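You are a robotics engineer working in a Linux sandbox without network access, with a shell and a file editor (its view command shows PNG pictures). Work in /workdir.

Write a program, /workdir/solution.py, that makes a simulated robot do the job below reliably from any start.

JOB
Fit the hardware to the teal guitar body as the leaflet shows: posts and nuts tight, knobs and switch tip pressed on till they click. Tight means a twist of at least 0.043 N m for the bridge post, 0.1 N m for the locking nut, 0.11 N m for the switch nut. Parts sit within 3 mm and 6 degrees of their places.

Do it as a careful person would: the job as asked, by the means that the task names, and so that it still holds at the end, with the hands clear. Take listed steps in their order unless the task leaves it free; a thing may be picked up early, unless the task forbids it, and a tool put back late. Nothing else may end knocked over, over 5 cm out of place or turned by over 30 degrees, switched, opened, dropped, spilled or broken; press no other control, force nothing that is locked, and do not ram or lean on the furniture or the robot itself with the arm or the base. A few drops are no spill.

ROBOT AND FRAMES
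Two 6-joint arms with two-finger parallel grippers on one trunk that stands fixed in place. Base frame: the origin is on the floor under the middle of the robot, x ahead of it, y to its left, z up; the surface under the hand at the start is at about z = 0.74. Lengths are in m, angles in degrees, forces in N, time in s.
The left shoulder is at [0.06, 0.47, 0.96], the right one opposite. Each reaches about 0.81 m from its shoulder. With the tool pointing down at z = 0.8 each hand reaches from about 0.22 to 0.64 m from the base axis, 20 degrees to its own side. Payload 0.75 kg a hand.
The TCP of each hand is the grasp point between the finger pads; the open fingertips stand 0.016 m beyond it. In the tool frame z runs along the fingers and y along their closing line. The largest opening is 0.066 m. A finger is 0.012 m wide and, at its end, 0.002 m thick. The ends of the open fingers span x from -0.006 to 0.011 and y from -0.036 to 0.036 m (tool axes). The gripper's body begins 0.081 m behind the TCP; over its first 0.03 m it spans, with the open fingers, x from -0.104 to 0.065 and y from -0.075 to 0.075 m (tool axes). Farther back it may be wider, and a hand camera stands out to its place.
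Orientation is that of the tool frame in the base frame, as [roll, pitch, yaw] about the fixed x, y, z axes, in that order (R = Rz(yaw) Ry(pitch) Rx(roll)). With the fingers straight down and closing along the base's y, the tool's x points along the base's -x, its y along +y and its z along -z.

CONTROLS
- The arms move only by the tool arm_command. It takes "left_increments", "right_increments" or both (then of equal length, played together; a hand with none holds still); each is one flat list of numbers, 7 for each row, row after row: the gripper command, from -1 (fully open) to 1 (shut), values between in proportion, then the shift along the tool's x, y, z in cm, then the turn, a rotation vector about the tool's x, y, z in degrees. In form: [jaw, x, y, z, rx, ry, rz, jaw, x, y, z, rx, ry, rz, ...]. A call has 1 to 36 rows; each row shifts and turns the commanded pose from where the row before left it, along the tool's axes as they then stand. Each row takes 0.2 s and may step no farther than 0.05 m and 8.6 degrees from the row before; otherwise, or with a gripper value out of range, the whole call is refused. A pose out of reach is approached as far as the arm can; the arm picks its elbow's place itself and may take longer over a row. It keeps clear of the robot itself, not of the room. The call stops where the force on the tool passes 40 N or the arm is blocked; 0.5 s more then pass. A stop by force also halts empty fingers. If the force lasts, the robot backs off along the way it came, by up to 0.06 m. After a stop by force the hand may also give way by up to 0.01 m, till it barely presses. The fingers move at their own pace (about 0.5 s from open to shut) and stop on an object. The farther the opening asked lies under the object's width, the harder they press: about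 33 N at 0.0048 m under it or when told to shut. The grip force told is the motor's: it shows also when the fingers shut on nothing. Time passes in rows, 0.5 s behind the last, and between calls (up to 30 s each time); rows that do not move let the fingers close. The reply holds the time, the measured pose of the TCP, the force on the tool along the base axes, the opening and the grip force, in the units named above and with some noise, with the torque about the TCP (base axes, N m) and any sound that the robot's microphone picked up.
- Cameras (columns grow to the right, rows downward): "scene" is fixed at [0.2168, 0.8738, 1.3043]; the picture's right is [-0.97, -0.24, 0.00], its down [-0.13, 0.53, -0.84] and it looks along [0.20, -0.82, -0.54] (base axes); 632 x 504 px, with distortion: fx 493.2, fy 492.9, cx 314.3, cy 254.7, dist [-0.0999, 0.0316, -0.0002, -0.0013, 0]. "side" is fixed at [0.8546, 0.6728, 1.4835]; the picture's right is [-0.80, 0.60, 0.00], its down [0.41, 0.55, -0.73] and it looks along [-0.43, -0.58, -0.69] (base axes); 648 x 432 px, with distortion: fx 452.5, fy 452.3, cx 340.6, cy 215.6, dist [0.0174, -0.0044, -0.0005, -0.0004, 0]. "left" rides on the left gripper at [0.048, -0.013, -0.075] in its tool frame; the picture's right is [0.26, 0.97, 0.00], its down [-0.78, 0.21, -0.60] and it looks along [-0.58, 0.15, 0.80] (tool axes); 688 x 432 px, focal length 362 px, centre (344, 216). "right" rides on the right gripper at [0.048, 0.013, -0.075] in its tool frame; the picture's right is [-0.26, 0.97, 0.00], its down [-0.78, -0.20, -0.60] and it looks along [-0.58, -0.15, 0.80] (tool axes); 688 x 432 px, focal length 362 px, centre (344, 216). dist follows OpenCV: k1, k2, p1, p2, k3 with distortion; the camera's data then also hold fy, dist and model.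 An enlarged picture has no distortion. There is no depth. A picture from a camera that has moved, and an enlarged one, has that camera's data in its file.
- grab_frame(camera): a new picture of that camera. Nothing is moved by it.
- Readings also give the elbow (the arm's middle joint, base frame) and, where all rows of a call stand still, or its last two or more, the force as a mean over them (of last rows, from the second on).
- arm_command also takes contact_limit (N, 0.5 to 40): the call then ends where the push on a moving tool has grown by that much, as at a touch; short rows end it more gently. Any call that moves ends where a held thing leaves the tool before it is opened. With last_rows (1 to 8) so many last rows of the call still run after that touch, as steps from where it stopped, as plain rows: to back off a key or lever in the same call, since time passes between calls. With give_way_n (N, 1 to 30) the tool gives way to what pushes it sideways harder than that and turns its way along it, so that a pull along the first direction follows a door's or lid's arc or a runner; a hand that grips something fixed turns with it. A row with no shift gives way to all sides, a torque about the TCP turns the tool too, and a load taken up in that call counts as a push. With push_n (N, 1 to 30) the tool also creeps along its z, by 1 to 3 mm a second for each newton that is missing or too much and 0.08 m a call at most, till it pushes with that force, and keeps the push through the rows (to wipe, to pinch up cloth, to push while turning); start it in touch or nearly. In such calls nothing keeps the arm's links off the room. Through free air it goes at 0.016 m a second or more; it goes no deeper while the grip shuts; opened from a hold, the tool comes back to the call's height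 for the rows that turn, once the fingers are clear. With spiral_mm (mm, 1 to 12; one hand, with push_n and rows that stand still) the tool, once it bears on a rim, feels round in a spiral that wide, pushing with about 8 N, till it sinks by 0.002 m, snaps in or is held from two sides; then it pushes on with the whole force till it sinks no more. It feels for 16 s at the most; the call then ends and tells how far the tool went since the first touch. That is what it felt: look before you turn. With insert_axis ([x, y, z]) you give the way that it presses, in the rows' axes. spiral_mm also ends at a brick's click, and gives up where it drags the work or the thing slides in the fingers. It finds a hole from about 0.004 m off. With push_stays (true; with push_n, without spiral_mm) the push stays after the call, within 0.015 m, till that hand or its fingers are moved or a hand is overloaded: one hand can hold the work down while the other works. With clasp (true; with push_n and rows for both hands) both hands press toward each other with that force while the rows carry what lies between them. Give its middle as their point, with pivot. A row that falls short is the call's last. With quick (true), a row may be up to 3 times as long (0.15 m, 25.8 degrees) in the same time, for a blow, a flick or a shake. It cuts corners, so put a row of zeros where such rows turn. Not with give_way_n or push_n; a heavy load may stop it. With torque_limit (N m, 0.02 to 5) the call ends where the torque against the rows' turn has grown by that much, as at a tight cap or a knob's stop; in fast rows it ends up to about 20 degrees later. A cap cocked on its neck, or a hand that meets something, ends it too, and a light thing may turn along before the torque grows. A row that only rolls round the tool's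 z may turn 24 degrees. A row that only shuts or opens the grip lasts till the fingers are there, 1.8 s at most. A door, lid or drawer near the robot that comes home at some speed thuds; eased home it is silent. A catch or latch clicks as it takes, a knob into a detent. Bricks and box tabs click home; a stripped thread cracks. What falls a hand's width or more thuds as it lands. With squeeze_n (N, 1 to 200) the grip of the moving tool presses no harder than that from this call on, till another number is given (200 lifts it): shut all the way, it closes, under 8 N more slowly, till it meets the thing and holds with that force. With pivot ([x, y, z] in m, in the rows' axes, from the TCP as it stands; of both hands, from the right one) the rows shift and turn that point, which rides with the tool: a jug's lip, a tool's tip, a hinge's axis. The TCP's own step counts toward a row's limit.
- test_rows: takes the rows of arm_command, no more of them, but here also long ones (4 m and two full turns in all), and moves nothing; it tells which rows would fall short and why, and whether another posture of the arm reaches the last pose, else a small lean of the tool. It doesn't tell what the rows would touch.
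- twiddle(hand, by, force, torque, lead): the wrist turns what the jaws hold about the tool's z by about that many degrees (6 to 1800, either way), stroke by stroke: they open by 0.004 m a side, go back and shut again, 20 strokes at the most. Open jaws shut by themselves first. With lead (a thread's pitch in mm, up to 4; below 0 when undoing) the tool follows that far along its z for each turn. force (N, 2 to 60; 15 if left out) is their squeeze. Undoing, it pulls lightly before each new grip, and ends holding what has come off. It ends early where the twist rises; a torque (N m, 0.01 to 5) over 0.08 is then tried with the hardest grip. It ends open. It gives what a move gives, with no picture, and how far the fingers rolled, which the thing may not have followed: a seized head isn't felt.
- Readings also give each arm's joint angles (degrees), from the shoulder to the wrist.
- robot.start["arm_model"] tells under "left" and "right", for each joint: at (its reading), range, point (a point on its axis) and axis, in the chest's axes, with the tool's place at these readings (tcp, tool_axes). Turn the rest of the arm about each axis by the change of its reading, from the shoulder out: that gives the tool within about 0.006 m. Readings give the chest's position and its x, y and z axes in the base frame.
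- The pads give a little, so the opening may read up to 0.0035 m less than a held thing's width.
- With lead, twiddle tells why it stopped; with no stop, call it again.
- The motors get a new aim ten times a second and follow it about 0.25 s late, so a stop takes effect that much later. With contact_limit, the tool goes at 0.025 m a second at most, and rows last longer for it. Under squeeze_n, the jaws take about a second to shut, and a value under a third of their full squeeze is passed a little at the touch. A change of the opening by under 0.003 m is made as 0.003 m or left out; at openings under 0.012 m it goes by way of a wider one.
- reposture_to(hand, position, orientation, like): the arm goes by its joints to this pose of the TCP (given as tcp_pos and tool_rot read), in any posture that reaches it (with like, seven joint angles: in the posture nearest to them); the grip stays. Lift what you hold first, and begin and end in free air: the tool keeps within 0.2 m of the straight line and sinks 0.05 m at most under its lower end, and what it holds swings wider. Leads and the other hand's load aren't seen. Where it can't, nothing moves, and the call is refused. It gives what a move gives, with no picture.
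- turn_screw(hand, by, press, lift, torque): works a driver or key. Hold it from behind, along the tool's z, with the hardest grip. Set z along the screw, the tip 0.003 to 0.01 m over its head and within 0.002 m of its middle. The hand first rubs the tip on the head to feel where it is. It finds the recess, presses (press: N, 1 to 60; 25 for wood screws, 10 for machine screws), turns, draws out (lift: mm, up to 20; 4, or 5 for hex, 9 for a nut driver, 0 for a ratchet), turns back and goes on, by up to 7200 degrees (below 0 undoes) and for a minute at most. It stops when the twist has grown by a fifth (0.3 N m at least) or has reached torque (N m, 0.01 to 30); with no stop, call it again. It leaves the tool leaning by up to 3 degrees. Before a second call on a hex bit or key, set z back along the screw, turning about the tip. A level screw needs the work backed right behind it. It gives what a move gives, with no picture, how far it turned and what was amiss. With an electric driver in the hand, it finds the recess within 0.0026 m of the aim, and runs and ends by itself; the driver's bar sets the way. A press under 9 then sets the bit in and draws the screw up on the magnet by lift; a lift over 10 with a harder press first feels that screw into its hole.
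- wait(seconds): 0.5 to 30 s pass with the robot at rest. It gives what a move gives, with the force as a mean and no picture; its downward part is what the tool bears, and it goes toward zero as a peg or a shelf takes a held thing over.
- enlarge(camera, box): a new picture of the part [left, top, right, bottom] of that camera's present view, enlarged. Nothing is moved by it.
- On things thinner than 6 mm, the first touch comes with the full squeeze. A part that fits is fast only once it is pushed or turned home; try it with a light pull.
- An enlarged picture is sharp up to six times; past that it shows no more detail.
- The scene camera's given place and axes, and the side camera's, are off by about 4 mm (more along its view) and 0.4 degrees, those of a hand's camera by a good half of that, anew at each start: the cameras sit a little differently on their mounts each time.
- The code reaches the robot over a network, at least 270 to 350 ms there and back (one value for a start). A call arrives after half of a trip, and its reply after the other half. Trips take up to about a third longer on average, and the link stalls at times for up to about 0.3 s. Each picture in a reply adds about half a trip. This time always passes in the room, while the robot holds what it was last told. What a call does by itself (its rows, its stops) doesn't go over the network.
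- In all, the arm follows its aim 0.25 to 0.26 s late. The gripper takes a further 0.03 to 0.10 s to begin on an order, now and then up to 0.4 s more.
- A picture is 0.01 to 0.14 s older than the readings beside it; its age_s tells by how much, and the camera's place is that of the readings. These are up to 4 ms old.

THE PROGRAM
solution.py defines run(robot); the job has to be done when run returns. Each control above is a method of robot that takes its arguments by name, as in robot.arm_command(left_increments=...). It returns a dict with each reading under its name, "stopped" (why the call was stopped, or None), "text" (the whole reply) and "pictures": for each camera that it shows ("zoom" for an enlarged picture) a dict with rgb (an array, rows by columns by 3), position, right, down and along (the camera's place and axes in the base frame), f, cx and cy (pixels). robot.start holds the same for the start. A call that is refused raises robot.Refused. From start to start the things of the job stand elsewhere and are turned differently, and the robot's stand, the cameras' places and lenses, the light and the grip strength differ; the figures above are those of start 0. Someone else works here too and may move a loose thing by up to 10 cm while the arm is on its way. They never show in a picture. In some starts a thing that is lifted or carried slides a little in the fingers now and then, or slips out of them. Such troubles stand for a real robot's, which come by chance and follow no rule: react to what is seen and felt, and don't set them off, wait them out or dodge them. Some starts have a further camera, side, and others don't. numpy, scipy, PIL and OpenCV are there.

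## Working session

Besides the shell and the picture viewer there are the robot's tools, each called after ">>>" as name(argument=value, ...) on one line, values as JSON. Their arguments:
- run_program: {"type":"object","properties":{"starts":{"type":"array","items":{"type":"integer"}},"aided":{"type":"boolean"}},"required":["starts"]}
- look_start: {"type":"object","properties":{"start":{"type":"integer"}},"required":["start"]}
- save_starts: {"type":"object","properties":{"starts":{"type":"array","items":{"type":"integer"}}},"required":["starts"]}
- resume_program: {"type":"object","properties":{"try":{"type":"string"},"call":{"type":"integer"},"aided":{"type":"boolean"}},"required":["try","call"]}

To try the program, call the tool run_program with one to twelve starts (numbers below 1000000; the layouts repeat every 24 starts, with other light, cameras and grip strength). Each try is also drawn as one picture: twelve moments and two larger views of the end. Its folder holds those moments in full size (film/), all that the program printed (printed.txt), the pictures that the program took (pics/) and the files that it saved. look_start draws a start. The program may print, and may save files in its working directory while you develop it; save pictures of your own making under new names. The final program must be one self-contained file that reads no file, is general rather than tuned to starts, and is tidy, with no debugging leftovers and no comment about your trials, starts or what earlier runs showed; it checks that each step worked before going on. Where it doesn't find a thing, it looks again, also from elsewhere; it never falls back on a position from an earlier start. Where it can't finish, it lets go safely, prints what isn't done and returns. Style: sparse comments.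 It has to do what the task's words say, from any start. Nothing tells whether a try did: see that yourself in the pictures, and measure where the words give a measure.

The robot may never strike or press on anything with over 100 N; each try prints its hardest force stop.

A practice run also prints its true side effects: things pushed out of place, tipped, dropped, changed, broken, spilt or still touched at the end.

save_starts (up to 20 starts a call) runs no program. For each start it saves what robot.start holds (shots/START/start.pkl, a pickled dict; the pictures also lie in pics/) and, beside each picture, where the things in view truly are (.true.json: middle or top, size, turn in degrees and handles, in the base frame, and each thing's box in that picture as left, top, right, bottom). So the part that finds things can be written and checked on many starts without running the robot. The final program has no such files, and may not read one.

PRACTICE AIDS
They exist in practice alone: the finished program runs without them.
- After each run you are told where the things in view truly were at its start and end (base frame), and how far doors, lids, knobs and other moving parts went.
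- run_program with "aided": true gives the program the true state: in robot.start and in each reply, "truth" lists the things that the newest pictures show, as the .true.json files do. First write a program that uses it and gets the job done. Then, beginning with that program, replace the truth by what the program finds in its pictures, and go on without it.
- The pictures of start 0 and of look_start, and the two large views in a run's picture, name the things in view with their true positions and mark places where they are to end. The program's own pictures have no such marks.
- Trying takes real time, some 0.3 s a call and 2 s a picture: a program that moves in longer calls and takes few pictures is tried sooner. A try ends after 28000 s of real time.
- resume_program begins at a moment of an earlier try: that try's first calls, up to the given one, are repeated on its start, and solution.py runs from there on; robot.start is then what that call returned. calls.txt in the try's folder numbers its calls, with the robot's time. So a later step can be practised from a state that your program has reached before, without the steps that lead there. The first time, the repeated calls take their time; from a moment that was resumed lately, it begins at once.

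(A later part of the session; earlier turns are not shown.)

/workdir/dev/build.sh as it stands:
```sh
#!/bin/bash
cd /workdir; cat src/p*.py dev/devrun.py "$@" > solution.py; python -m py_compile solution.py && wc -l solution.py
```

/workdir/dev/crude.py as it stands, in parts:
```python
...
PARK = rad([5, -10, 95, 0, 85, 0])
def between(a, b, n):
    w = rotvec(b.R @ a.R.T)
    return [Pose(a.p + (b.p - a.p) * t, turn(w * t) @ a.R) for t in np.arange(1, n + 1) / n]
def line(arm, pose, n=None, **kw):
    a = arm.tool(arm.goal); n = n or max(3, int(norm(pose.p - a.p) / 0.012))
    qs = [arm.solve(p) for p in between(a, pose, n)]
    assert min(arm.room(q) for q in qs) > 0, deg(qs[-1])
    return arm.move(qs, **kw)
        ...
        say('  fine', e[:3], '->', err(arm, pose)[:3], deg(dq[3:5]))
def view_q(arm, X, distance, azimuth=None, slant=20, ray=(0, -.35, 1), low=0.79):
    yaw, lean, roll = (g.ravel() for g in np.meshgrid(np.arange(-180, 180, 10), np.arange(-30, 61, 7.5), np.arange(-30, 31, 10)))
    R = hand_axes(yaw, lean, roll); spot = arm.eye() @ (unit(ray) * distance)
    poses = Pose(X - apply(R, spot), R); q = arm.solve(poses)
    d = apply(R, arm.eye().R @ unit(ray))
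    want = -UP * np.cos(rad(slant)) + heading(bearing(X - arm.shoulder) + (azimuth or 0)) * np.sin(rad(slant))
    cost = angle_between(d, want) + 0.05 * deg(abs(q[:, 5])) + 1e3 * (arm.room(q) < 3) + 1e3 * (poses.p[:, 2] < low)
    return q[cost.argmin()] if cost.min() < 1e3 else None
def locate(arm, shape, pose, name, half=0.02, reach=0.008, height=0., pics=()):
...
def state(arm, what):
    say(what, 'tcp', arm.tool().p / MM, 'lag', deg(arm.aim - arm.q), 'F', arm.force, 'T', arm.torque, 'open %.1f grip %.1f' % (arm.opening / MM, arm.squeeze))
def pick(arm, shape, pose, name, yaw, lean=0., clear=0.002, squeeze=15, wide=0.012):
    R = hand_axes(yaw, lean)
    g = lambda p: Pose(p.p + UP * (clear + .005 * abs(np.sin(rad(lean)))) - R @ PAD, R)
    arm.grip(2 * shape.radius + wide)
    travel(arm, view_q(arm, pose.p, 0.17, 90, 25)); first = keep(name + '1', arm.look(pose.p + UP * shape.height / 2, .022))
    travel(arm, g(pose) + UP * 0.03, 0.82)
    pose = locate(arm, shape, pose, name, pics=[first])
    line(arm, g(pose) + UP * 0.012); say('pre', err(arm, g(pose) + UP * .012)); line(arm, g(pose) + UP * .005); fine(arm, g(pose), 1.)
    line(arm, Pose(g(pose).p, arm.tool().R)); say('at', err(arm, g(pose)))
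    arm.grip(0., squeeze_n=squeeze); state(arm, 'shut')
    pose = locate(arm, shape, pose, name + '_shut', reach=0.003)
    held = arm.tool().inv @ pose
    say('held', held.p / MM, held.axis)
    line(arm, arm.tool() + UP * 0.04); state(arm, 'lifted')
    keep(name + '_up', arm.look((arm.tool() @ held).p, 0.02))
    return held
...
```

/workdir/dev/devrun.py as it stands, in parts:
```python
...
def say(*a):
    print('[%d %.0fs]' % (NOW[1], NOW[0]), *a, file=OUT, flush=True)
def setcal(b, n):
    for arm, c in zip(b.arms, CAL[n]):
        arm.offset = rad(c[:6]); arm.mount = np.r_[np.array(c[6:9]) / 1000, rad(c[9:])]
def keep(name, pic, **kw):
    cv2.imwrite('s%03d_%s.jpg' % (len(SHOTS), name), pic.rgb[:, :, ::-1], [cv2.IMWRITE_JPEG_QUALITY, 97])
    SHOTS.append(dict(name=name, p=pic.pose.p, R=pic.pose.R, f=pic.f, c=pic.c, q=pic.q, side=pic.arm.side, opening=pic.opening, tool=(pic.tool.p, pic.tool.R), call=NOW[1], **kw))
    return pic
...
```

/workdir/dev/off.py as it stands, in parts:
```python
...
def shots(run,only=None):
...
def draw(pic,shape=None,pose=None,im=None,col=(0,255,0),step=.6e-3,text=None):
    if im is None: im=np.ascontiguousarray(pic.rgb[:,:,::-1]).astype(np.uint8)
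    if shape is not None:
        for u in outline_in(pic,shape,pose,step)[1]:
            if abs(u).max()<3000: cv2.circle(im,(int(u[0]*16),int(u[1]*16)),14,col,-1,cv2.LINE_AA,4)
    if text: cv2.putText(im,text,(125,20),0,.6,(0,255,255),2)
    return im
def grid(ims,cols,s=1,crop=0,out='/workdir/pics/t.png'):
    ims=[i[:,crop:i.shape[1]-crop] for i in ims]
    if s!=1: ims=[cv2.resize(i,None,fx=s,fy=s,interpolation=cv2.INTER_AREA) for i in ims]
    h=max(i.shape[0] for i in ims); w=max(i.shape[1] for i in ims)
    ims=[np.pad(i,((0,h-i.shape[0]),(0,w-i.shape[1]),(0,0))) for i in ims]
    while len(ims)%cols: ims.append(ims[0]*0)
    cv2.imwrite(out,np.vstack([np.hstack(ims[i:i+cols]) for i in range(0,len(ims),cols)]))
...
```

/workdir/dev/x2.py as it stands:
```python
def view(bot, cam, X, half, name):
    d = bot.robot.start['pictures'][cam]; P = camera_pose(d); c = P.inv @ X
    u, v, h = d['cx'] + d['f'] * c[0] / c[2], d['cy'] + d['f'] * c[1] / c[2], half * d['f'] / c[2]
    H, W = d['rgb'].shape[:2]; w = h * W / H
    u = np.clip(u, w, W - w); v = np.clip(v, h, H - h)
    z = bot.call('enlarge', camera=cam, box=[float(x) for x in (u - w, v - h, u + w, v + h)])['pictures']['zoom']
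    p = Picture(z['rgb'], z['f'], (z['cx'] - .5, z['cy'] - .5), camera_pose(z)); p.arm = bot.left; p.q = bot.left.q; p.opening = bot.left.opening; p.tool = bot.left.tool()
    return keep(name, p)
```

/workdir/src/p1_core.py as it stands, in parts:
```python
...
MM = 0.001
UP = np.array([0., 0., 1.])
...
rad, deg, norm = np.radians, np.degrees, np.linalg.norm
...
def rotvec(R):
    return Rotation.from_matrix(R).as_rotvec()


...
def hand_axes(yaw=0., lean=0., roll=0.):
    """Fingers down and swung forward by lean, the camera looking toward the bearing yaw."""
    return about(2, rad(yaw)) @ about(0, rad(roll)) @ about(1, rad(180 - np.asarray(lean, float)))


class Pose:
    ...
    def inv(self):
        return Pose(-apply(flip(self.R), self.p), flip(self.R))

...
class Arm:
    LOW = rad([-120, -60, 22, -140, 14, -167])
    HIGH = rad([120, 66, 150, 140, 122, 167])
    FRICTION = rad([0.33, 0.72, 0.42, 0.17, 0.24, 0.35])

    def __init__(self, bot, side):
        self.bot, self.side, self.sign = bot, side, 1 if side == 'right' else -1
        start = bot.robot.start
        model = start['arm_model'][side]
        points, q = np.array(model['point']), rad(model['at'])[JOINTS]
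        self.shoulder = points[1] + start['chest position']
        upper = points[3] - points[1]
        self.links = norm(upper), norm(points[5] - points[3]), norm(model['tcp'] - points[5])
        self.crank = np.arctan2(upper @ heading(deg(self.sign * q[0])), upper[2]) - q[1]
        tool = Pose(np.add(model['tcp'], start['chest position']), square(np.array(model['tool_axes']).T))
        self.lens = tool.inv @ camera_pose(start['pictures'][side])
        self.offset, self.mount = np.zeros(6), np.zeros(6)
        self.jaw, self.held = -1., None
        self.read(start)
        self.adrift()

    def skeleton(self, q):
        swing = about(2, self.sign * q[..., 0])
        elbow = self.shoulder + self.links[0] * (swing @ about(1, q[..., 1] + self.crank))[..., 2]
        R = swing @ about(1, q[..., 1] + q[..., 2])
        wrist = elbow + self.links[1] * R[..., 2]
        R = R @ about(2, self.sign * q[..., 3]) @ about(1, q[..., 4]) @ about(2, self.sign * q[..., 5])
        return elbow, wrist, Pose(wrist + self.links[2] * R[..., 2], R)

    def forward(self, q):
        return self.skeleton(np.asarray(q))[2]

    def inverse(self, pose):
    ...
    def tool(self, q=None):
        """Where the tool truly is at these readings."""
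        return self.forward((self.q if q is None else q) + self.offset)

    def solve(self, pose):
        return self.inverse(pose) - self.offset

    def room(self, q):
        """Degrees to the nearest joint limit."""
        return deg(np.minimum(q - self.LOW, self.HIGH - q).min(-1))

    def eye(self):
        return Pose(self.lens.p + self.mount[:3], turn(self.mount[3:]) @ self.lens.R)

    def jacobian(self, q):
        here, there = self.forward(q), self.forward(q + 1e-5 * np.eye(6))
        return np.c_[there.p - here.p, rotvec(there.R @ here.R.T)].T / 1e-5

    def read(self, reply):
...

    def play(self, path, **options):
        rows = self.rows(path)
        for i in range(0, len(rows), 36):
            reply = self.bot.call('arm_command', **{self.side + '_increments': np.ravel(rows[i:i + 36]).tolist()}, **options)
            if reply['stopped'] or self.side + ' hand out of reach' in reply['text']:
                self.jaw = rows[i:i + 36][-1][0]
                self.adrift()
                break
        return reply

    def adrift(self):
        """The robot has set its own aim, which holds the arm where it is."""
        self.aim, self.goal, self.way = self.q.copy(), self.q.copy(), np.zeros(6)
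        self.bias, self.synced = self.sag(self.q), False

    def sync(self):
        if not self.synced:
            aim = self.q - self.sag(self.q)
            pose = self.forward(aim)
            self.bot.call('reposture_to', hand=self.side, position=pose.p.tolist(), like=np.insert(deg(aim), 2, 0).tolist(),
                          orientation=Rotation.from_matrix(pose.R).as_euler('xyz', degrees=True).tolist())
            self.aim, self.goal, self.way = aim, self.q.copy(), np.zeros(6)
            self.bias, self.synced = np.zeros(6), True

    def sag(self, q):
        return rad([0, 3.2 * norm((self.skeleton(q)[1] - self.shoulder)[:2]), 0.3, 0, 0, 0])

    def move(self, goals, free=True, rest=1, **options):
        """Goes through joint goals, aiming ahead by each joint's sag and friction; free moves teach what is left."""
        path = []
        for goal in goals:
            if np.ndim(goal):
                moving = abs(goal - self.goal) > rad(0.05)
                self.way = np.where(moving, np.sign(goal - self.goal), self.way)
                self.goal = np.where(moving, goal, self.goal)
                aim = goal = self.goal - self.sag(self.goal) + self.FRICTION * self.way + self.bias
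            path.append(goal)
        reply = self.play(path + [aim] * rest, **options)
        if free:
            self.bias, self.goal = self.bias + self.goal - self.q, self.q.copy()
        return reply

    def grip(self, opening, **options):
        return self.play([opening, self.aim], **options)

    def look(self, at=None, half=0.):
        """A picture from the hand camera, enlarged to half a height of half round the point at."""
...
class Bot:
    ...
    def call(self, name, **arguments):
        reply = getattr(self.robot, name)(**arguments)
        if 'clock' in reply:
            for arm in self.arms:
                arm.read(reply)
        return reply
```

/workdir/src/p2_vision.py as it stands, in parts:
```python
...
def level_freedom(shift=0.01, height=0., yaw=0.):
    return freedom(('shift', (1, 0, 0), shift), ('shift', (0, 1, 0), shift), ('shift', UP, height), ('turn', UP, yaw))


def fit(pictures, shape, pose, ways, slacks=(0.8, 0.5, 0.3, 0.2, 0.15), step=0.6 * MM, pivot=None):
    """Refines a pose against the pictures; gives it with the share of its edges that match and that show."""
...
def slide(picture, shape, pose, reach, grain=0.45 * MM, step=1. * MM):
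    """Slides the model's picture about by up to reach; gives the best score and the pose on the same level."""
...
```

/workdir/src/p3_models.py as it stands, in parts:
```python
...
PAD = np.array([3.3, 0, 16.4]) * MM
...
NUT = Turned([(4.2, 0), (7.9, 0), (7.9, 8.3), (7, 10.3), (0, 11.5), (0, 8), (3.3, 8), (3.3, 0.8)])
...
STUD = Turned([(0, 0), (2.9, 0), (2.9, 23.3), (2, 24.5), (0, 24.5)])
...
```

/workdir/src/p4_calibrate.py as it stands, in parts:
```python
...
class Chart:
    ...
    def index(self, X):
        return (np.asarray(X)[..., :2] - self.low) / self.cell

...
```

View /workdir/pics/t.png

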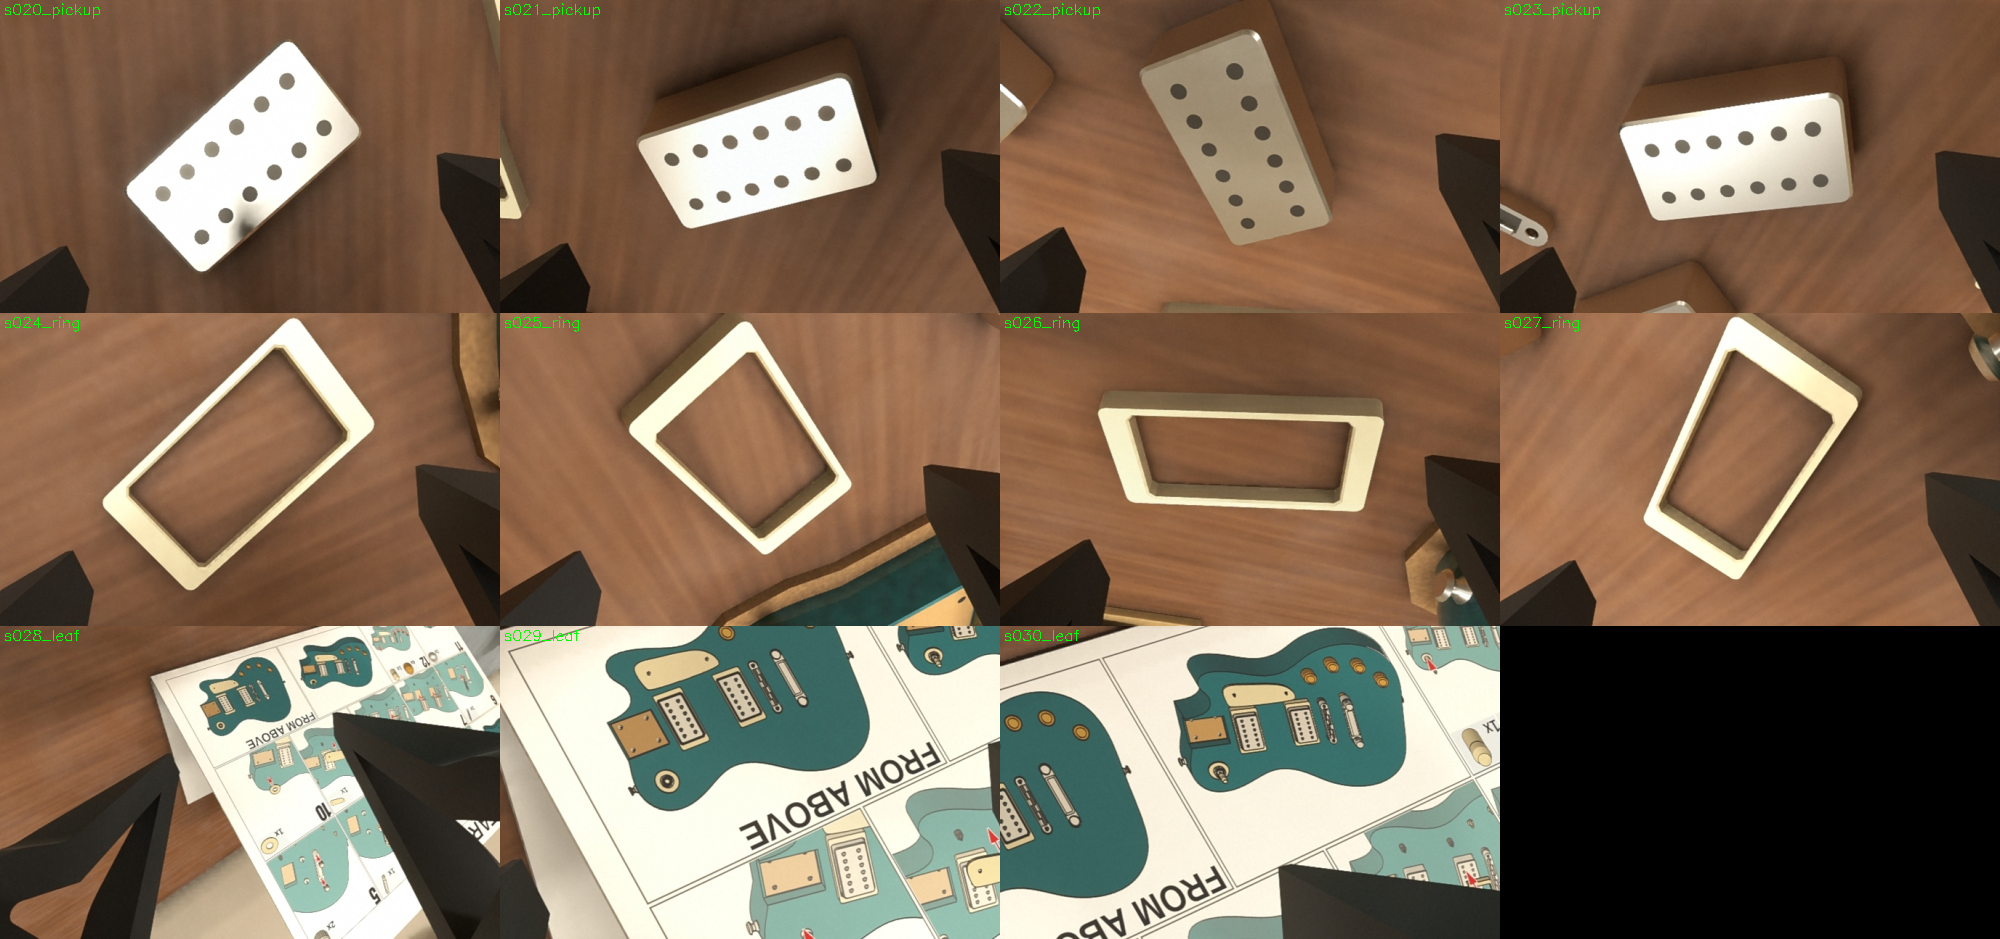

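```bash
cd /workdir; python - <<'E'
s=open('src/p1_core.py').read()
a=s.index("    def play(self, path"); b=s.index("    def grip(self")
s=s[:a]+'''    def play(self, path, **options):
        rows = self.rows(path)
        for i in range(0, len(rows), 36):
            reply = self.bot.call('arm_command', **{self.side + '_increments': np.ravel(rows[i:i + 36]).tolist()}, **options)
            if reply['stopped'] or self.side + ' hand out of reach' in reply['text']:
                self.jaw = rows[i:i + 36][-1][0]
                self.relax()
                break
        return reply

    def relax(self):
        """Sets the aim anew, so that it just holds the arm where it is."""
        self.aim = self.q + self.lags(self.q).mean(0)
        pose = self.forward(self.aim)
        self.bot.call('reposture_to', hand=self.side, position=pose.p.tolist(), like=np.insert(deg(self.aim), 2, 0).tolist(),
                      orientation=Rotation.from_matrix(pose.R).as_euler('xyz', degrees=True).tolist())

    def lags(self, q):
        """How far each joint's aim must lead to turn it down and to turn it up, for sag and friction."""
        reach = norm((self.skeleton(q)[1] - self.shoulder)[:2])
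        sag = rad([0, -0.32 - 1.9 * reach, -0.55, 0, -0.12, 0])
        friction = rad([0.31, 0.42 + 0.85 * reach, 0.38, 0.1, 0.1, 0.3])
        return np.array([sag - friction, sag + friction]) + self.bias

    def learn(self, before, gain):
        moved = np.array([self.q - before < -rad(0.08), self.q - before > rad(0.08)])
        miss = np.clip(self.aim - self.q - self.lags(self.q), -rad(0.5), rad(0.5)) * moved
        self.bias = self.bias + gain * (0.6 * miss + 0.4 * miss.sum(0))

    def move(self, goals, gain=0., rest=1, **options):
        """Goes through joint goals, aiming ahead of each; a number among them sets the jaw's opening."""
        path, before, last, lead = [], self.q, self.q, self.aim - self.q
        for goal in goals:
            if np.ndim(goal):
                down, up = self.lags(goal)
                lead = np.where(abs(goal - last) < rad(0.03), np.clip(lead, down, up), np.where(goal > last, up, down))
                before, last, goal = last, goal, goal + lead
            path.append(goal)
        reply = self.play(path + [last + lead] * rest, **options)
        if not reply['stopped']:
            self.learn(self.q - (last - before) * 3, gain)
        return reply

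    def nudge(self, point, shift, way, gain=0.6, give=1.5 * MM):
        """Shifts a point of the tool without turning the aim, which keeps the robot's own solver steady.

        The three big joints are aimed through their dead bands; along way the point may miss by about give."""
        J = self.jacobian(self.aim)
        follow = np.vstack([np.eye(3), -np.linalg.solve(J[3:, 3:], J[3:, :3])])
        J = self.jacobian(self.q + self.offset)
        J = J[:3] + np.cross(J[3:].T, self.tool().R @ point).T
        weight = (np.eye(3) - np.outer(way, way)) / (0.3 * MM) + np.outer(way, way) / give
        down, up = self.lags(self.q)[:, :3]
        lead = np.clip((self.aim - self.q)[:3], down, up)
        steps, best = np.linspace(-1, 1, 121) * (rad(2.2) + 4 * norm(shift)), np.zeros(3)
        for joints in ([0], [1, 2], [0], [1, 2]):
            aims = np.tile(best, (len(steps) ** len(joints), 1))
            aims[:, joints] = np.stack(np.meshgrid(*[steps] * len(joints)), -1).reshape(-1, len(joints))
            dq = aims @ follow.T
            dq[:, :3] = lead + aims - np.clip(lead + aims, down, up)
            doubt = (aims - dq[:, :3]) / (up - down) * (0.3 + 1.2 * (dq[:, :3] != 0))
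            best = aims[(np.sum(((dq @ J.T - shift) @ weight) ** 2, 1) + np.sum(doubt ** 2 * (0.5, 4, 1.5), 1)).argmin()]
        here, before = self.forward(self.aim), self.q
        aim = self.inverse(Pose(self.forward(self.aim + follow @ best).p, here.R))
        reply = self.play(np.linspace(self.aim, aim, 3 + int(norm(shift) / (3 * MM)))[1:])
        if not reply['stopped']:
            self.learn(before, gain)
        return reply

'''+s[b:]
s=s.replace("    FRICTION = rad([0.33, 0.72, 0.42, 0.17, 0.24, 0.35])\n","")
s=s.replace("        self.read(start)\n        self.adrift()\n","        self.read(start)\n        self.aim, self.bias = self.q.copy(), np.zeros((2, 6))\n")
open('src/p1_core.py','w').write(s)
s=open('dev/crude.py').read()
a=s.index("def line("); b=s.index("def view_q")
s=s[:a]+'''def line(arm, pose, n=None, gain=0.7, **kw):
    a = arm.tool(); n = n or max(3, int(norm(pose.p - a.p) / 0.008))
    qs = [arm.solve(p) for p in between(a, pose, n)]
    assert min(arm.room(q) for q in qs) > 0, deg(qs[-1])
    return arm.move(qs, gain, **kw)
def travel(arm, pose, z=0.88):
    arm.bias = arm.bias * 0
    q = arm.solve(pose) if isinstance(pose, Pose) else pose; assert arm.room(q) > 0, deg(q)
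    up = lambda q: q - np.eye(6)[1] * max(0, z - arm.tool(q).p[2]) / norm((arm.tool(q).p - arm.shoulder)[:2])
    return arm.move([up(arm.q), up(q), q], rest=2)
def err(arm, pose):
    t = arm.tool(); return np.r_[(t.p - pose.p) / MM, deg(rotvec(t.R @ pose.R.T))]
def home(arm, point, goal, way=-UP, gate=2.5 * MM, tol=0.6 * MM, end=0.7 * MM):
    for i in range(14):
        e = goal - arm.tool() @ point; s = e @ way; side = e - s * way
        say('   home', -e / MM, 'lag', deg(arm.aim - arm.q), 'rot', deg(arm.bias[1]))
        if s < end: break
        left = s - min(s / 2 + 1.5 * MM, 6 * MM)
        if norm(side) > tol and s > gate - 1 * MM and i < 9: left = max(left, gate)
        arm.nudge(point, side + (s - max(left, 0)) * way, way)
'''+s[b:]
a=s.index("def pick(")
s=s[:a]+'''def pick(arm, shape, pose, name, yaw, lean=0., clear=0.002, squeeze=15, wide=0.012, x=1.5):
    R = hand_axes(yaw, lean); pad = np.array([x * MM, 0, PAD[2]])
    g = lambda p: Pose(p.p + UP * (clear + .005 * abs(np.sin(rad(lean)))) - R @ pad, R)
    arm.grip(2 * shape.radius + wide)
    travel(arm, view_q(arm, pose.p, 0.17, 90, 25)); first = keep(name + '1', arm.look(pose.p + UP * shape.height / 2, .022))
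    travel(arm, g(pose) + UP * 0.035, 0.82)
    pose = locate(arm, shape, pose, name, pics=[first])
    line(arm, g(pose) + UP * 0.018); home(arm, pad, g(pose) @ pad); say('at', err(arm, g(pose)))
    arm.grip(0., squeeze_n=squeeze); state(arm, 'shut')
    pose = locate(arm, shape, pose, name + '_shut', reach=0.003)
    held = arm.tool().inv @ pose
    say('held', held.p / MM, held.axis)
    line(arm, arm.tool() + UP * 0.04, gain=0); state(arm, 'lifted')
    keep(name + '_up', arm.look((arm.tool() @ held).p, 0.02))
    return held
def bring(arm, held, shape, seat, name, top, yaw, lean=0.):
    R = hand_axes(yaw, lean)
    g = lambda s, h: Pose(s.p + UP * h - R @ held.p, R)
    travel(arm, view_q(arm, seat.p, 0.19, 90, 25, (0, -.45, 1), low=.835)); first = keep(name + '1', arm.look(seat.p + UP * shape.height / 2, .025))
    travel(arm, g(seat, top + 0.035), 0.85)
    seat = locate(arm, shape, seat, name, half=0.025, pics=[first], reach=.012)
    line(arm, g(seat, top + 0.018)); home(arm, held.p, seat.p + UP * top)
    keep(name + '_over', arm.look(seat.p + UP * top, 0.025))
    return seat, g
'''
open('dev/crude.py','w').write(s)
E
cat > dev/x1.py <<'E'
def roll(arm, by):
    a = arm.aim.copy(); a[5] += arm.sign * rad(by)
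    n = int(abs(by) / 20) + 1
    arm.aim = a
    r = arm.bot.call('arm_command', **{arm.side + '_increments': [arm.jaw, 0, 0, 0, 0, 0, by / n] * n + [arm.jaw, 0, 0, 0, 0, 0, 0]})
    if r['stopped']: arm.relax()
def main(robot):
    bot = Bot(robot); L, R = bot.arms
    n = 18 if abs(robot.start['left_tcp_pos'][0] - .2729) < .002 else 4
    setcal(bot, n)
    for arm in bot.arms: arm.relax(); travel(arm, PARK)
    if n == 18: return closeups(bot)
    held = pick(L, NUT, Pose((.512, .379, .75)), 'nut', -10, squeeze=15)
    seat, g = bring(L, held, STUD, Pose((.399, .067, .789)), 'stud', 0.0245, -50)
    rel = lambda: ((L.tool() @ held.p) - seat.p) / MM
    for i in range(2): L.nudge(held.p, -UP * 1.5 * MM, -UP, 0); say('press', rel(), deg(L.aim - L.q), L.force)
    for stroke in range(9):
        while deg(L.aim[5]) > -100:
            roll(L, 60 if stroke != 1 else 250); say('  j6 %.0f lag %.2f Tz %.2f Fz %.1f' % (deg(L.q[5]), deg(L.aim[5] - L.q[5]), L.torque[2], L.force[2]), rel())
        if stroke == 0: L.relax()
        L.grip(0.026, squeeze_n=200)
        keep('after', L.look(seat.p + UP * .028, 0.02))
        roll(L, -(150 - deg(L.aim[5]))); state(L, 'open')
        view(bot, 'scene', seat.p + UP * .02, .03, 'nut_tw')
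        L.grip(0., squeeze_n=(12, 12, 12, 12, 12, 12, 12, 200, 200)[stroke]); state(L, 'shut')
        if L.opening < .01: break
    L.grip(0.026, squeeze_n=200)
    line(L, L.tool() + UP * 0.04, gain=0)
    view(bot, 'scene', seat.p + UP * .02, .03, 'nut_tw')
def closeups(bot):
    L, R = bot.arms
    T = lambda *x: np.array(x)
    for arm, name, X, d, half in ((L, 'post', T(.525, .274, .758), .14, .015), (L, 'tip', T(.60, .31, .754), .14, .015), (L, 'pot', T(.417, .099, .795), .15, .016), (L, 'washer', T(.485, .214, .757), .16, .025), (L, 'snut', T(.543, .214, .757), .16, .018),
                                 (R, 'tail', T(.33, -.564, .748), .2, .056), (R, 'bridge', T(.336, -.485, .748), .2, .05)):
        if name == 'tail': travel(L, PARK)
        for az, sl in ((0, 5), (90, 50), (0, 55), (-90, 45), (180, 30)):
            q = view_q(arm, X, d, az, sl, (0, -.25, 1), low=0.78 if X[1] > .25 else .83 if X[1] > 0 else .8)
            if q is None: continue
            travel(arm, q, 0.9); keep(name, arm.look(X, half))
    X = T(.75, -.08, .79); travel(R, view_q(R, X, .27, 0, 50, (0, -.2, 1), low=.88), .95); keep('leaf', R.look())
    for box in ((290, 40, 405, 112), (400, 10, 515, 82)):
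        z = bot.call('enlarge', camera='right', box=list(box))['pictures']['zoom']; cv2.imwrite('leaf%d.png' % box[0], z['rgb'][:, :, ::-1])
E
dev/build.sh dev/crude.py dev/x2.py dev/x1.py
```

```text
896 solution.py
```

>>> run_program(starts=[4,18])

```text
start 4: the program ran to its end; ended at 169 s after 102 calls; force stops 1, the hardest at 51 N; side effects: none; picture: runs/021_start4/film.png
truly, at the start (base frame, m): covered pickup middle [0.298, -0.294, 0.753], turned -83.0 degrees; pickup ring middle [0.328, -0.524, 0.744], turned -75.0 degrees; brass spacer middle [0.253, 0.182, 0.744], turned 52.0 degrees; covered pickup middle [0.417, -0.303, 0.753], turned -85.0 degrees; pickup ring middle [0.322, -0.392, 0.744], turned 153.0 degrees; brass spacer middle [0.264, 0.365, 0.744], turned -129.0 degrees; bridge middle [0.517, -0.491, 0.746], turned 122.0 degrees; tailpiece middle [0.421, -0.532, 0.747], turned -164.0 degrees; switch washer middle [0.435, 0.264, 0.759], turned -90.0 degrees; finger guard middle [0.55, -0.348, 0.755], turned -99.0 degrees; bridge post middle [0.356, 0.214, 0.748], turned 178.0 degrees; locking nut middle [0.499, 0.22, 0.746], turned 21.0 degrees; bridge post middle [0.566, 0.214, 0.748], turned 179.0 degrees; locking nut middle [0.512, 0.379, 0.756], turned 26.0 degrees; control knob middle [0.689, 0.341, 0.747], turned -45.0 degrees; control knob middle [0.339, 0.299, 0.757], turned 77.0 degrees
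truly, at the end (base frame, m): covered pickup middle [0.298, -0.294, 0.753], turned -83.0 degrees; pickup ring middle [0.328, -0.524, 0.744], turned -75.0 degrees; brass spacer middle [0.253, 0.182, 0.744], turned 52.0 degrees; covered pickup middle [0.417, -0.303, 0.753], turned -85.0 degrees; pickup ring middle [0.322, -0.392, 0.744], turned 153.0 degrees; brass spacer middle [0.264, 0.365, 0.744], turned -129.0 degrees; bridge middle [0.517, -0.491, 0.746], turned 122.0 degrees; tailpiece middle [0.421, -0.532, 0.747], turned -164.0 degrees; switch washer middle [0.435, 0.264, 0.759], turned -90.0 degrees; finger guard middle [0.55, -0.348, 0.755], turned -99.0 degrees; bridge post middle [0.356, 0.214, 0.748], turned 178.0 degrees; locking nut middle [0.499, 0.22, 0.746], turned 21.0 degrees; bridge post middle [0.566, 0.214, 0.748], turned 179.0 degrees; locking nut middle [0.399, 0.068, 0.815], turned 60.0 degrees; control knob middle [0.689, 0.341, 0.747], turned -45.0 degrees; control knob middle [0.339, 0.299, 0.757], turned 77.0 degrees

start 18: the program ran to its end; ended at 222 s after 80 calls; force stops 0; side effects: none; picture: runs/021_start18/film.png
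truly, at the start (base frame, m): covered pickup middle [0.429, -0.407, 0.753], turned -52.0 degrees; pickup ring middle [0.62, -0.554, 0.744], turned 64.0 degrees; brass spacer middle [0.348, 0.25, 0.754], turned 2.0 degrees; covered pickup middle [0.433, -0.512, 0.753], turned -34.0 degrees; pickup ring middle [0.545, -0.371, 0.744], turned -163.0 degrees; brass spacer middle [0.507, 0.354, 0.754], turned -22.0 degrees; bridge middle [0.336, -0.485, 0.746], turned -96.0 degrees; tailpiece middle [0.33, -0.564, 0.747], turned -176.0 degrees; switch washer middle [0.485, 0.214, 0.759], turned -90.0 degrees; finger guard middle [0.71, -0.403, 0.755], turned -84.0 degrees; bridge post middle [0.527, 0.276, 0.758], turned 3.0 degrees; locking nut middle [0.577, 0.249, 0.756], turned 66.0 degrees; bridge post middle [0.464, 0.391, 0.747], turned -140.0 degrees; locking nut middle [0.66, 0.187, 0.746], turned -62.0 degrees; control knob middle [0.341, 0.215, 0.757], turned -157.0 degrees; control knob middle [0.428, 0.288, 0.757], turned -57.0 degrees
truly, at the end (base frame, m): covered pickup middle [0.429, -0.407, 0.753], turned -52.0 degrees; pickup ring middle [0.62, -0.554, 0.744], turned 64.0 degrees; brass spacer middle [0.348, 0.25, 0.754], turned 2.0 degrees; covered pickup middle [0.433, -0.512, 0.753], turned -34.0 degrees; pickup ring middle [0.545, -0.371, 0.744], turned -163.0 degrees; brass spacer middle [0.507, 0.354, 0.754], turned -22.0 degrees; bridge middle [0.336, -0.485, 0.746], turned -96.0 degrees; tailpiece middle [0.33, -0.564, 0.747], turned -176.0 degrees; switch washer middle [0.485, 0.214, 0.759], turned -90.0 degrees; finger guard middle [0.71, -0.403, 0.755], turned -84.0 degrees; bridge post middle [0.527, 0.276, 0.758], turned 3.0 degrees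; locking nut middle [0.577, 0.249, 0.756], turned 66.0 degrees; bridge post middle [0.464, 0.391, 0.747], turned -140.0 degrees; locking nut middle [0.66, 0.187, 0.746], turned -62.0 degrees; control knob middle [0.341, 0.215, 0.757], turned -157.0 degrees; control knob middle [0.428, 0.288, 0.757], turned -57.0 degrees
```

```bash
cd /workdir; cut -c1-190 runs/021_start4/out.txt | head -100; cat runs/021_start18/out.txt
```

```text
[9 16s] nut at [518.14 373.98 751.37] slide 0.59 match 0.60 vis 1.00
[10 18s]    home [ 0.69 -1.2  17.41] lag [ 0.25 -0.43 -1.01 -0.07  0.19  0.43] rot [-0.05 -0.02 -0.02  0.    0.12  0.09]
[11 20s]    home [ 1.01  0.01 12.45] lag [-0.3  -0.43  0.04 -0.06  0.02 -0.09] rot [-0.04 -0.02  0.12  0.01  0.1   0.09]
[12 21s]    home [-0.56  0.26  6.71] lag [ 0.22 -0.31 -0.46 -0.06  0.12  0.4 ] rot [-0.04  0.04 -0.13  0.01  0.12  0.09]
[13 23s]    home [-1.06  0.52  1.05] lag [ 0.29 -0.46 -0.38 -0.08  0.04  0.5 ] rot [-0.04 -0.03 -0.13  0.01  0.11  0.09]
[14 24s]    home [0.74 0.09 1.06] lag [ 0.23 -0.23 -1.18 -0.01  0.36  0.38] rot [-0.04  0.08 -0.17  0.01  0.27  0.09]
[15 25s]    home [ 1.1  -0.03  1.46] lag [ 0.31 -0.42 -1.05 -0.    0.4   0.45] rot [-0.04  0.08 -0.15  0.01  0.36  0.09]
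[16 27s]    home [0.18 0.05 1.39] lag [ 0.3  -0.76 -1.    0.    0.41  0.43] rot [-0.04  0.08 -0.15  0.01  0.4   0.09]
[17 28s]    home [ 0.44 -0.36  2.2 ] lag [ 0.27 -0.81 -0.79 -0.01  0.15  0.42] rot [-0.04  0.08 -0.08  0.01  0.26  0.09]
[18 29s]    home [ 0.81 -0.26  0.32] lag [ 0.06 -0.97 -0.15 -0.04  0.18  0.25] rot [-0.04  0.08 -0.02  0.01  0.28  0.09]
[18 29s] at [ 0.64 -0.22  0.33 -0.14 -0.59  0.01]
[19 31s] shut tcp [519.09 373.68 769.4 ] lag [ 0.06 -0.96 -0.35 -0.08  0.22  0.26] F [ 1.54 -0.25  0.15] T [ 0.03 -0.08  0.01] open 15.0 grip 12.6
[20 31s] nut_shut at [518.12 373.68 751.37] slide 0.37 match 0.64 vis 0.67
[20 31s] held [ 1.14 -0.1  18.05] [-0.01 -0.   -1.  ]
[21 34s] lifted tcp [518.99 373.53 809.22] lag [ 0.02 -2.14 -0.65 -0.03 -0.08  0.26] F [ 0.4  0.6 -2.9] T [ 0.02 -0.11 -0.03] open 15.0 grip 12.5
[26 41s] stud at [403.51  64.84 789.34] slide 0.58 match 0.53 vis 1.00
[27 43s]    home [ 0.05  0.53 16.74] lag [ 0.37 -0.76 -0.62  0.06 -0.58 -0.12] rot [ 0.04 -0.21  0.09 -0.03 -0.1   0.05]
[28 44s]    home [ 0.67 -0.97 11.62] lag [ 0.36 -0.73  0.14  0.06 -0.55  0.06] rot [ 0.04 -0.21  0.22 -0.03 -0.12  0.05]
[29 46s]    home [ 0.47 -1.04  6.22] lag [ 0.14 -0.86  0.59  0.09 -0.79 -0.06] rot [ 0.04 -0.33  0.52 -0.03 -0.18  0.05]
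[30 48s]    home [-0.71  0.    0.39] lag [-0.33 -0.98  0.49  0.02 -0.65 -0.29] rot [ 0.04 -0.44  0.61 -0.03 -0.18  0.02]
[32 49s] press [-0.44 -0.03 24.7 ] [-0.24 -0.86  0.72  0.06 -0.93 -0.19] [-0.4 -0.6  7.1]
[33 51s] press [-0.46 -0.09 24.58] [-0.25 -0.71  0.74  0.05 -1.05 -0.18] [-1.2 -0.4  7.9]
[34 52s]   j6 -58 lag -0.51 Tz 0.12 Fz 7.7 [-0.87 -0.3  22.47]
[35 54s]   j6 -118 lag -0.87 Tz 0.10 Fz 8.5 [-1.45  0.3  21.77]
[39 61s] open tcp [400.95  64.85 827.28] lag [ 0.01 -1.55 -0.57  0.03  0.38  0.28] F [ 2.  -2.  -0.1] T [-0.04 -0.05 -0.05] open 25.7 grip 0.1
[41 63s] shut tcp [402.55  66.05 827.09] lag [ 0.23 -1.54 -0.64  0.03  0.51  0.03] F [ 2.61 -2.41 -0.44] T [-0.04 -0.09 -0.03] open 15.4 grip 9.7
[42 67s]   j6 -100 lag -0.33 Tz 0.10 Fz -0.1 [-2.45  0.61 20.  ]
[45 73s] open tcp [400.06  65.48 827.96] lag [ 0.02 -1.42 -0.69 -0.07  0.17  0.5 ] F [ 0.5  0.2 -0.5] T [-0.01 -0.1  -0.08] open 26.0 grip 0.1
[47 75s] shut tcp [401.65  65.84 827.87] lag [ 0.13 -1.44 -0.67  0.04  0.37 -0.01] F [ 1.97 -1.87 -0.36] T [-0.11  0.06 -0.02] open 15.0 grip 10.0
[48 77s]   j6 90 lag -0.21 Tz 0.05 Fz -0.4 [-2.87  0.1  20.39]
[49 79s]   j6 31 lag -0.60 Tz 0.07 Fz -0.2 [-3.22  1.49 20.39]
[50 80s]   j6 -29 lag -0.62 Tz 0.06 Fz -0.8 [-2.21  2.52 20.35]
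[51 83s]   j6 -90 lag -0.44 Tz 0.06 Fz 0.3 [-0.68  2.15 20.15]
[52 85s]   j6 -150 lag -0.29 Tz 0.04 Fz 0.4 [-0.41  0.61 20.16]
[55 90s] open tcp [401.65  64.92 829.31] lag [ 0.11 -1.44 -0.36 -0.08  0.1   0.61] F [ 1.3 -1.4 -0.4] T [ 0.07 -0.01  0.  ] open 25.7 grip 0.0
[57 93s] shut tcp [401.61  66.12 829.55] lag [ 0.15 -1.42 -0.35  0.04 -0.21  0.06] F [ 0.6 -0.5 -0.2] T [ 0.07  0.04 -0.04] open 15.2 grip 9.7
[58 95s]   j6 90 lag -0.25 Tz 0.10 Fz 4.0 [-2.93  0.1  22.05]
[59 96s]   j6 30 lag -0.33 Tz 0.06 Fz 0.2 [-3.24  1.57 21.97]
[60 98s]   j6 -29 lag -0.60 Tz 0.08 Fz 0.2 [-2.11  2.55 21.84]
[61 100s]   j6 -89 lag -0.59 Tz 0.06 Fz 0.0 [-0.69  2.1  21.75]
[62 102s]   j6 -150 lag -0.39 Tz 0.11 Fz 0.0 [-0.32  0.71 21.66]
[65 108s] open tcp [401.    66.44 829.4 ] lag [ 0.1  -1.36 -0.5   0.11 -0.19  0.27] F [-1.4  3.3 -0.7] T [-0.06  0.03 -0.04] open 26.0 grip 0.1
[67 110s] shut tcp [401.47  65.66 829.26] lag [ 0.1  -1.28 -0.68  0.06  0.29  0.17] F [ 0.87 -0.39  0.66] T [-0.07 -0.04 -0.05] open 15.4 grip 9.5
[68 112s]   j6 90 lag -0.01 Tz 0.02 Fz -0.5 [-2.9   0.03 22.68]
[69 114s]   j6 30 lag -0.28 Tz 0.03 Fz 3.8 [-3.16  1.66 22.57]
[70 116s]   j6 -30 lag -0.30 Tz 0.09 Fz -0.1 [-2.13  2.68 22.44]
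[71 118s]   j6 -90 lag -0.29 Tz 0.08 Fz -1.5 [-0.72  2.13 22.36]
[72 120s]   j6 -150 lag -0.43 Tz -0.01 Fz -0.1 [-0.29  0.69 22.3 ]
[75 126s] open tcp [401.49  66.18 829.25] lag [ 0.15 -1.28 -0.68  0.03  0.18  0.35] F [ 0.3 -0.1 -0.2] T [-0.05 -0.01 -0.04] open 26.0 grip 0.0
[77 128s] shut tcp [401.3   66.69 828.54] lag [ 0.13 -1.19 -0.99  0.13  0.46  0.17] F [ 1.3  -1.5  -0.11] T [0.11 0.04 0.01] open 15.4 grip 9.8
[78 130s]   j6 90 lag -0.31 Tz 0.03 Fz -1.2 [-1.45  1.13 21.28]
[79 132s]   j6 31 lag -0.73 Tz 0.08 Fz 0.5 [-2.07  1.16 22.88]
[80 134s]   j6 -30 lag -0.39 Tz 0.06 Fz -1.2 [-2.11  1.43 23.18]
[81 136s]   j6 -89 lag -0.94 Tz 0.08 Fz 1.0 [-1.68  1.48 22.88]
[82 137s]   j6 -150 lag -0.30 Tz 0.04 Fz 0.6 [-1.44  1.22 23.03]
[85 143s] open tcp [401.28  65.82 830.33] lag [ 0.08 -1.33 -0.36  0.1  -0.24  0.17] F [-1.   1.9 -1.1] T [-0.05  0.   -0.06] open 26.0 grip 0.1
[87 146s] shut tcp [401.49  65.05 830.58] lag [ 0.07 -1.33 -0.33  0.04 -0.09  0.17] F [ 0.94 -0.52 -0.23] T [-0.1  -0.04 -0.07] open 15.2 grip 9.6
[88 148s]   j6 90 lag -0.05 Tz 0.02 Fz 1.0 [-4.25 -0.75 23.06]
[89 149s]   j6 30 lag -0.40 Tz 0.11 Fz 0.3 [-4.57  1.91 22.73]
[90 151s]   j6 -30 lag -0.28 Tz 0.11 Fz 1.0 [-2.41  3.78 22.74]
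[91 154s]   j6 -90 lag -0.32 Tz 0.01 Fz 0.4 [ 2.39  4.55 22.8 ]
[92 156s]    >> arm_command stopped in row 5 (left hand): the held thing left the tool; the commanded pose is now the measured one
[93 157s]   j6 -149 lag 0.07 Tz -0.03 Fz -0.5 [10.18 -0.45 25.12]
[96 162s]    >> arm_command stops so far: 1, the hardest at 51 N | stopped in row 14 (left hand): the force on the tool passed its limit at 51 N (the readings are from after the stop); the c
[97 163s]    >> reposture_to stops so far: 1, the hardest at 51 N
[97 163s] open tcp [396.19  85.41 829.11] lag [ 0.05 -1.63 -0.2   0.    0.23  0.29] F [ 3.5 -4.4 -0.9] T [ 0.    0.04 -0.06] open 19.8 grip 0.0
[99 166s]    >> arm_command stops so far: 1, the hardest at 51 N
[99 166s] shut tcp [394.79  85.62 829.14] lag [-0.01 -1.57 -0.3  -0.12  0.05  0.18] F [ 1.84 -2.01 -0.56] T [0.05 0.06 0.  ] open 0.0 grip 2.1
[100 167s]    >> arm_command stops so far: 1, the hardest at 51 N
[101 169s]    >> arm_command stops so far: 1, the hardest at 51 N
```

```bash
cd /workdir; cat > /tmp/a.py <<'E'
exec(open('/workdir/dev/off.py').read())
P=shots('runs/021_start4')
seat=np.array([403.51,64.84,789.34])*MM; ims=[]
for p in P:
    if p.name not in('after','nut_tw'): continue
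    best=max((slide(p,NUT,Pose(seat+UP*h*MM),.003) for h in (20,22,24)),key=lambda s:s[0])
    pn,m,v=fit([p],NUT,best[1],level_freedom(height=.003))
    print(p.name,'nut in hand',(p.tool.inv@pn.p)/MM,'%.2f'%m,'nut-seat',(pn.p-seat)/MM)
    ims.append(draw(p,text=p.name))
grid(ims,6,.65,100)
E
python /tmp/a.py
```

```text
after nut in hand [ 1.07 -0.5  15.52] 0.70 nut-seat [-0.77 -0.51 23.38]
nut_tw nut in hand [-1.55 -4.72 13.96] 0.25 nut-seat [ 2.04  2.04 24.01]
after nut in hand [ 0.7   0.11 15.12] 0.76 nut-seat [-1.54 -0.05 22.75]
nut_tw nut in hand [-3.58 -4.74 14.62] 0.12 nut-seat [ 0.88  4.69 24.  ]
after nut in hand [ 0.59  1.1  16.79] 0.65 nut-seat [-1.92  0.09 21.98]
nut_tw nut in hand [-3.41 -4.37 16.01] 0.15 nut-seat [ 2.17  3.86 23.96]
after nut in hand [-1.49 -0.96 18.55] 0.65 nut-seat [-1.95 -0.01 21.14]
nut_tw nut in hand [-2.26 -5.63 16.16] 0.15 nut-seat [ 2.88  4.53 23.92]
after nut in hand [ 0.38  0.97 20.22] 0.65 nut-seat [-2.11 -0.01 20.43]
nut_tw nut in hand [ 4.63  1.7  16.01] 0.14 nut-seat [-2.97 -3.59 23.93]
after nut in hand [-0.05 -0.9  21.09] 0.68 nut-seat [-2.11  0.16 19.64]
nut_tw nut in hand [ 5.13  2.12 16.95] 0.16 nut-seat [-3.53 -4.47 24.05]
after nut in hand [-11.38   1.89  22.42] 0.71 nut-seat [-2.05  0.06 19.29]
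nut_tw nut in hand [ 13.23 -20.02  14.32] 0.03 nut-seat [-7.23 -2.63 24.2 ]
nut_tw nut in hand [ -1.2  -29.01  59.47] 0.09 nut-seat [ 4.92  3.37 19.93]
```

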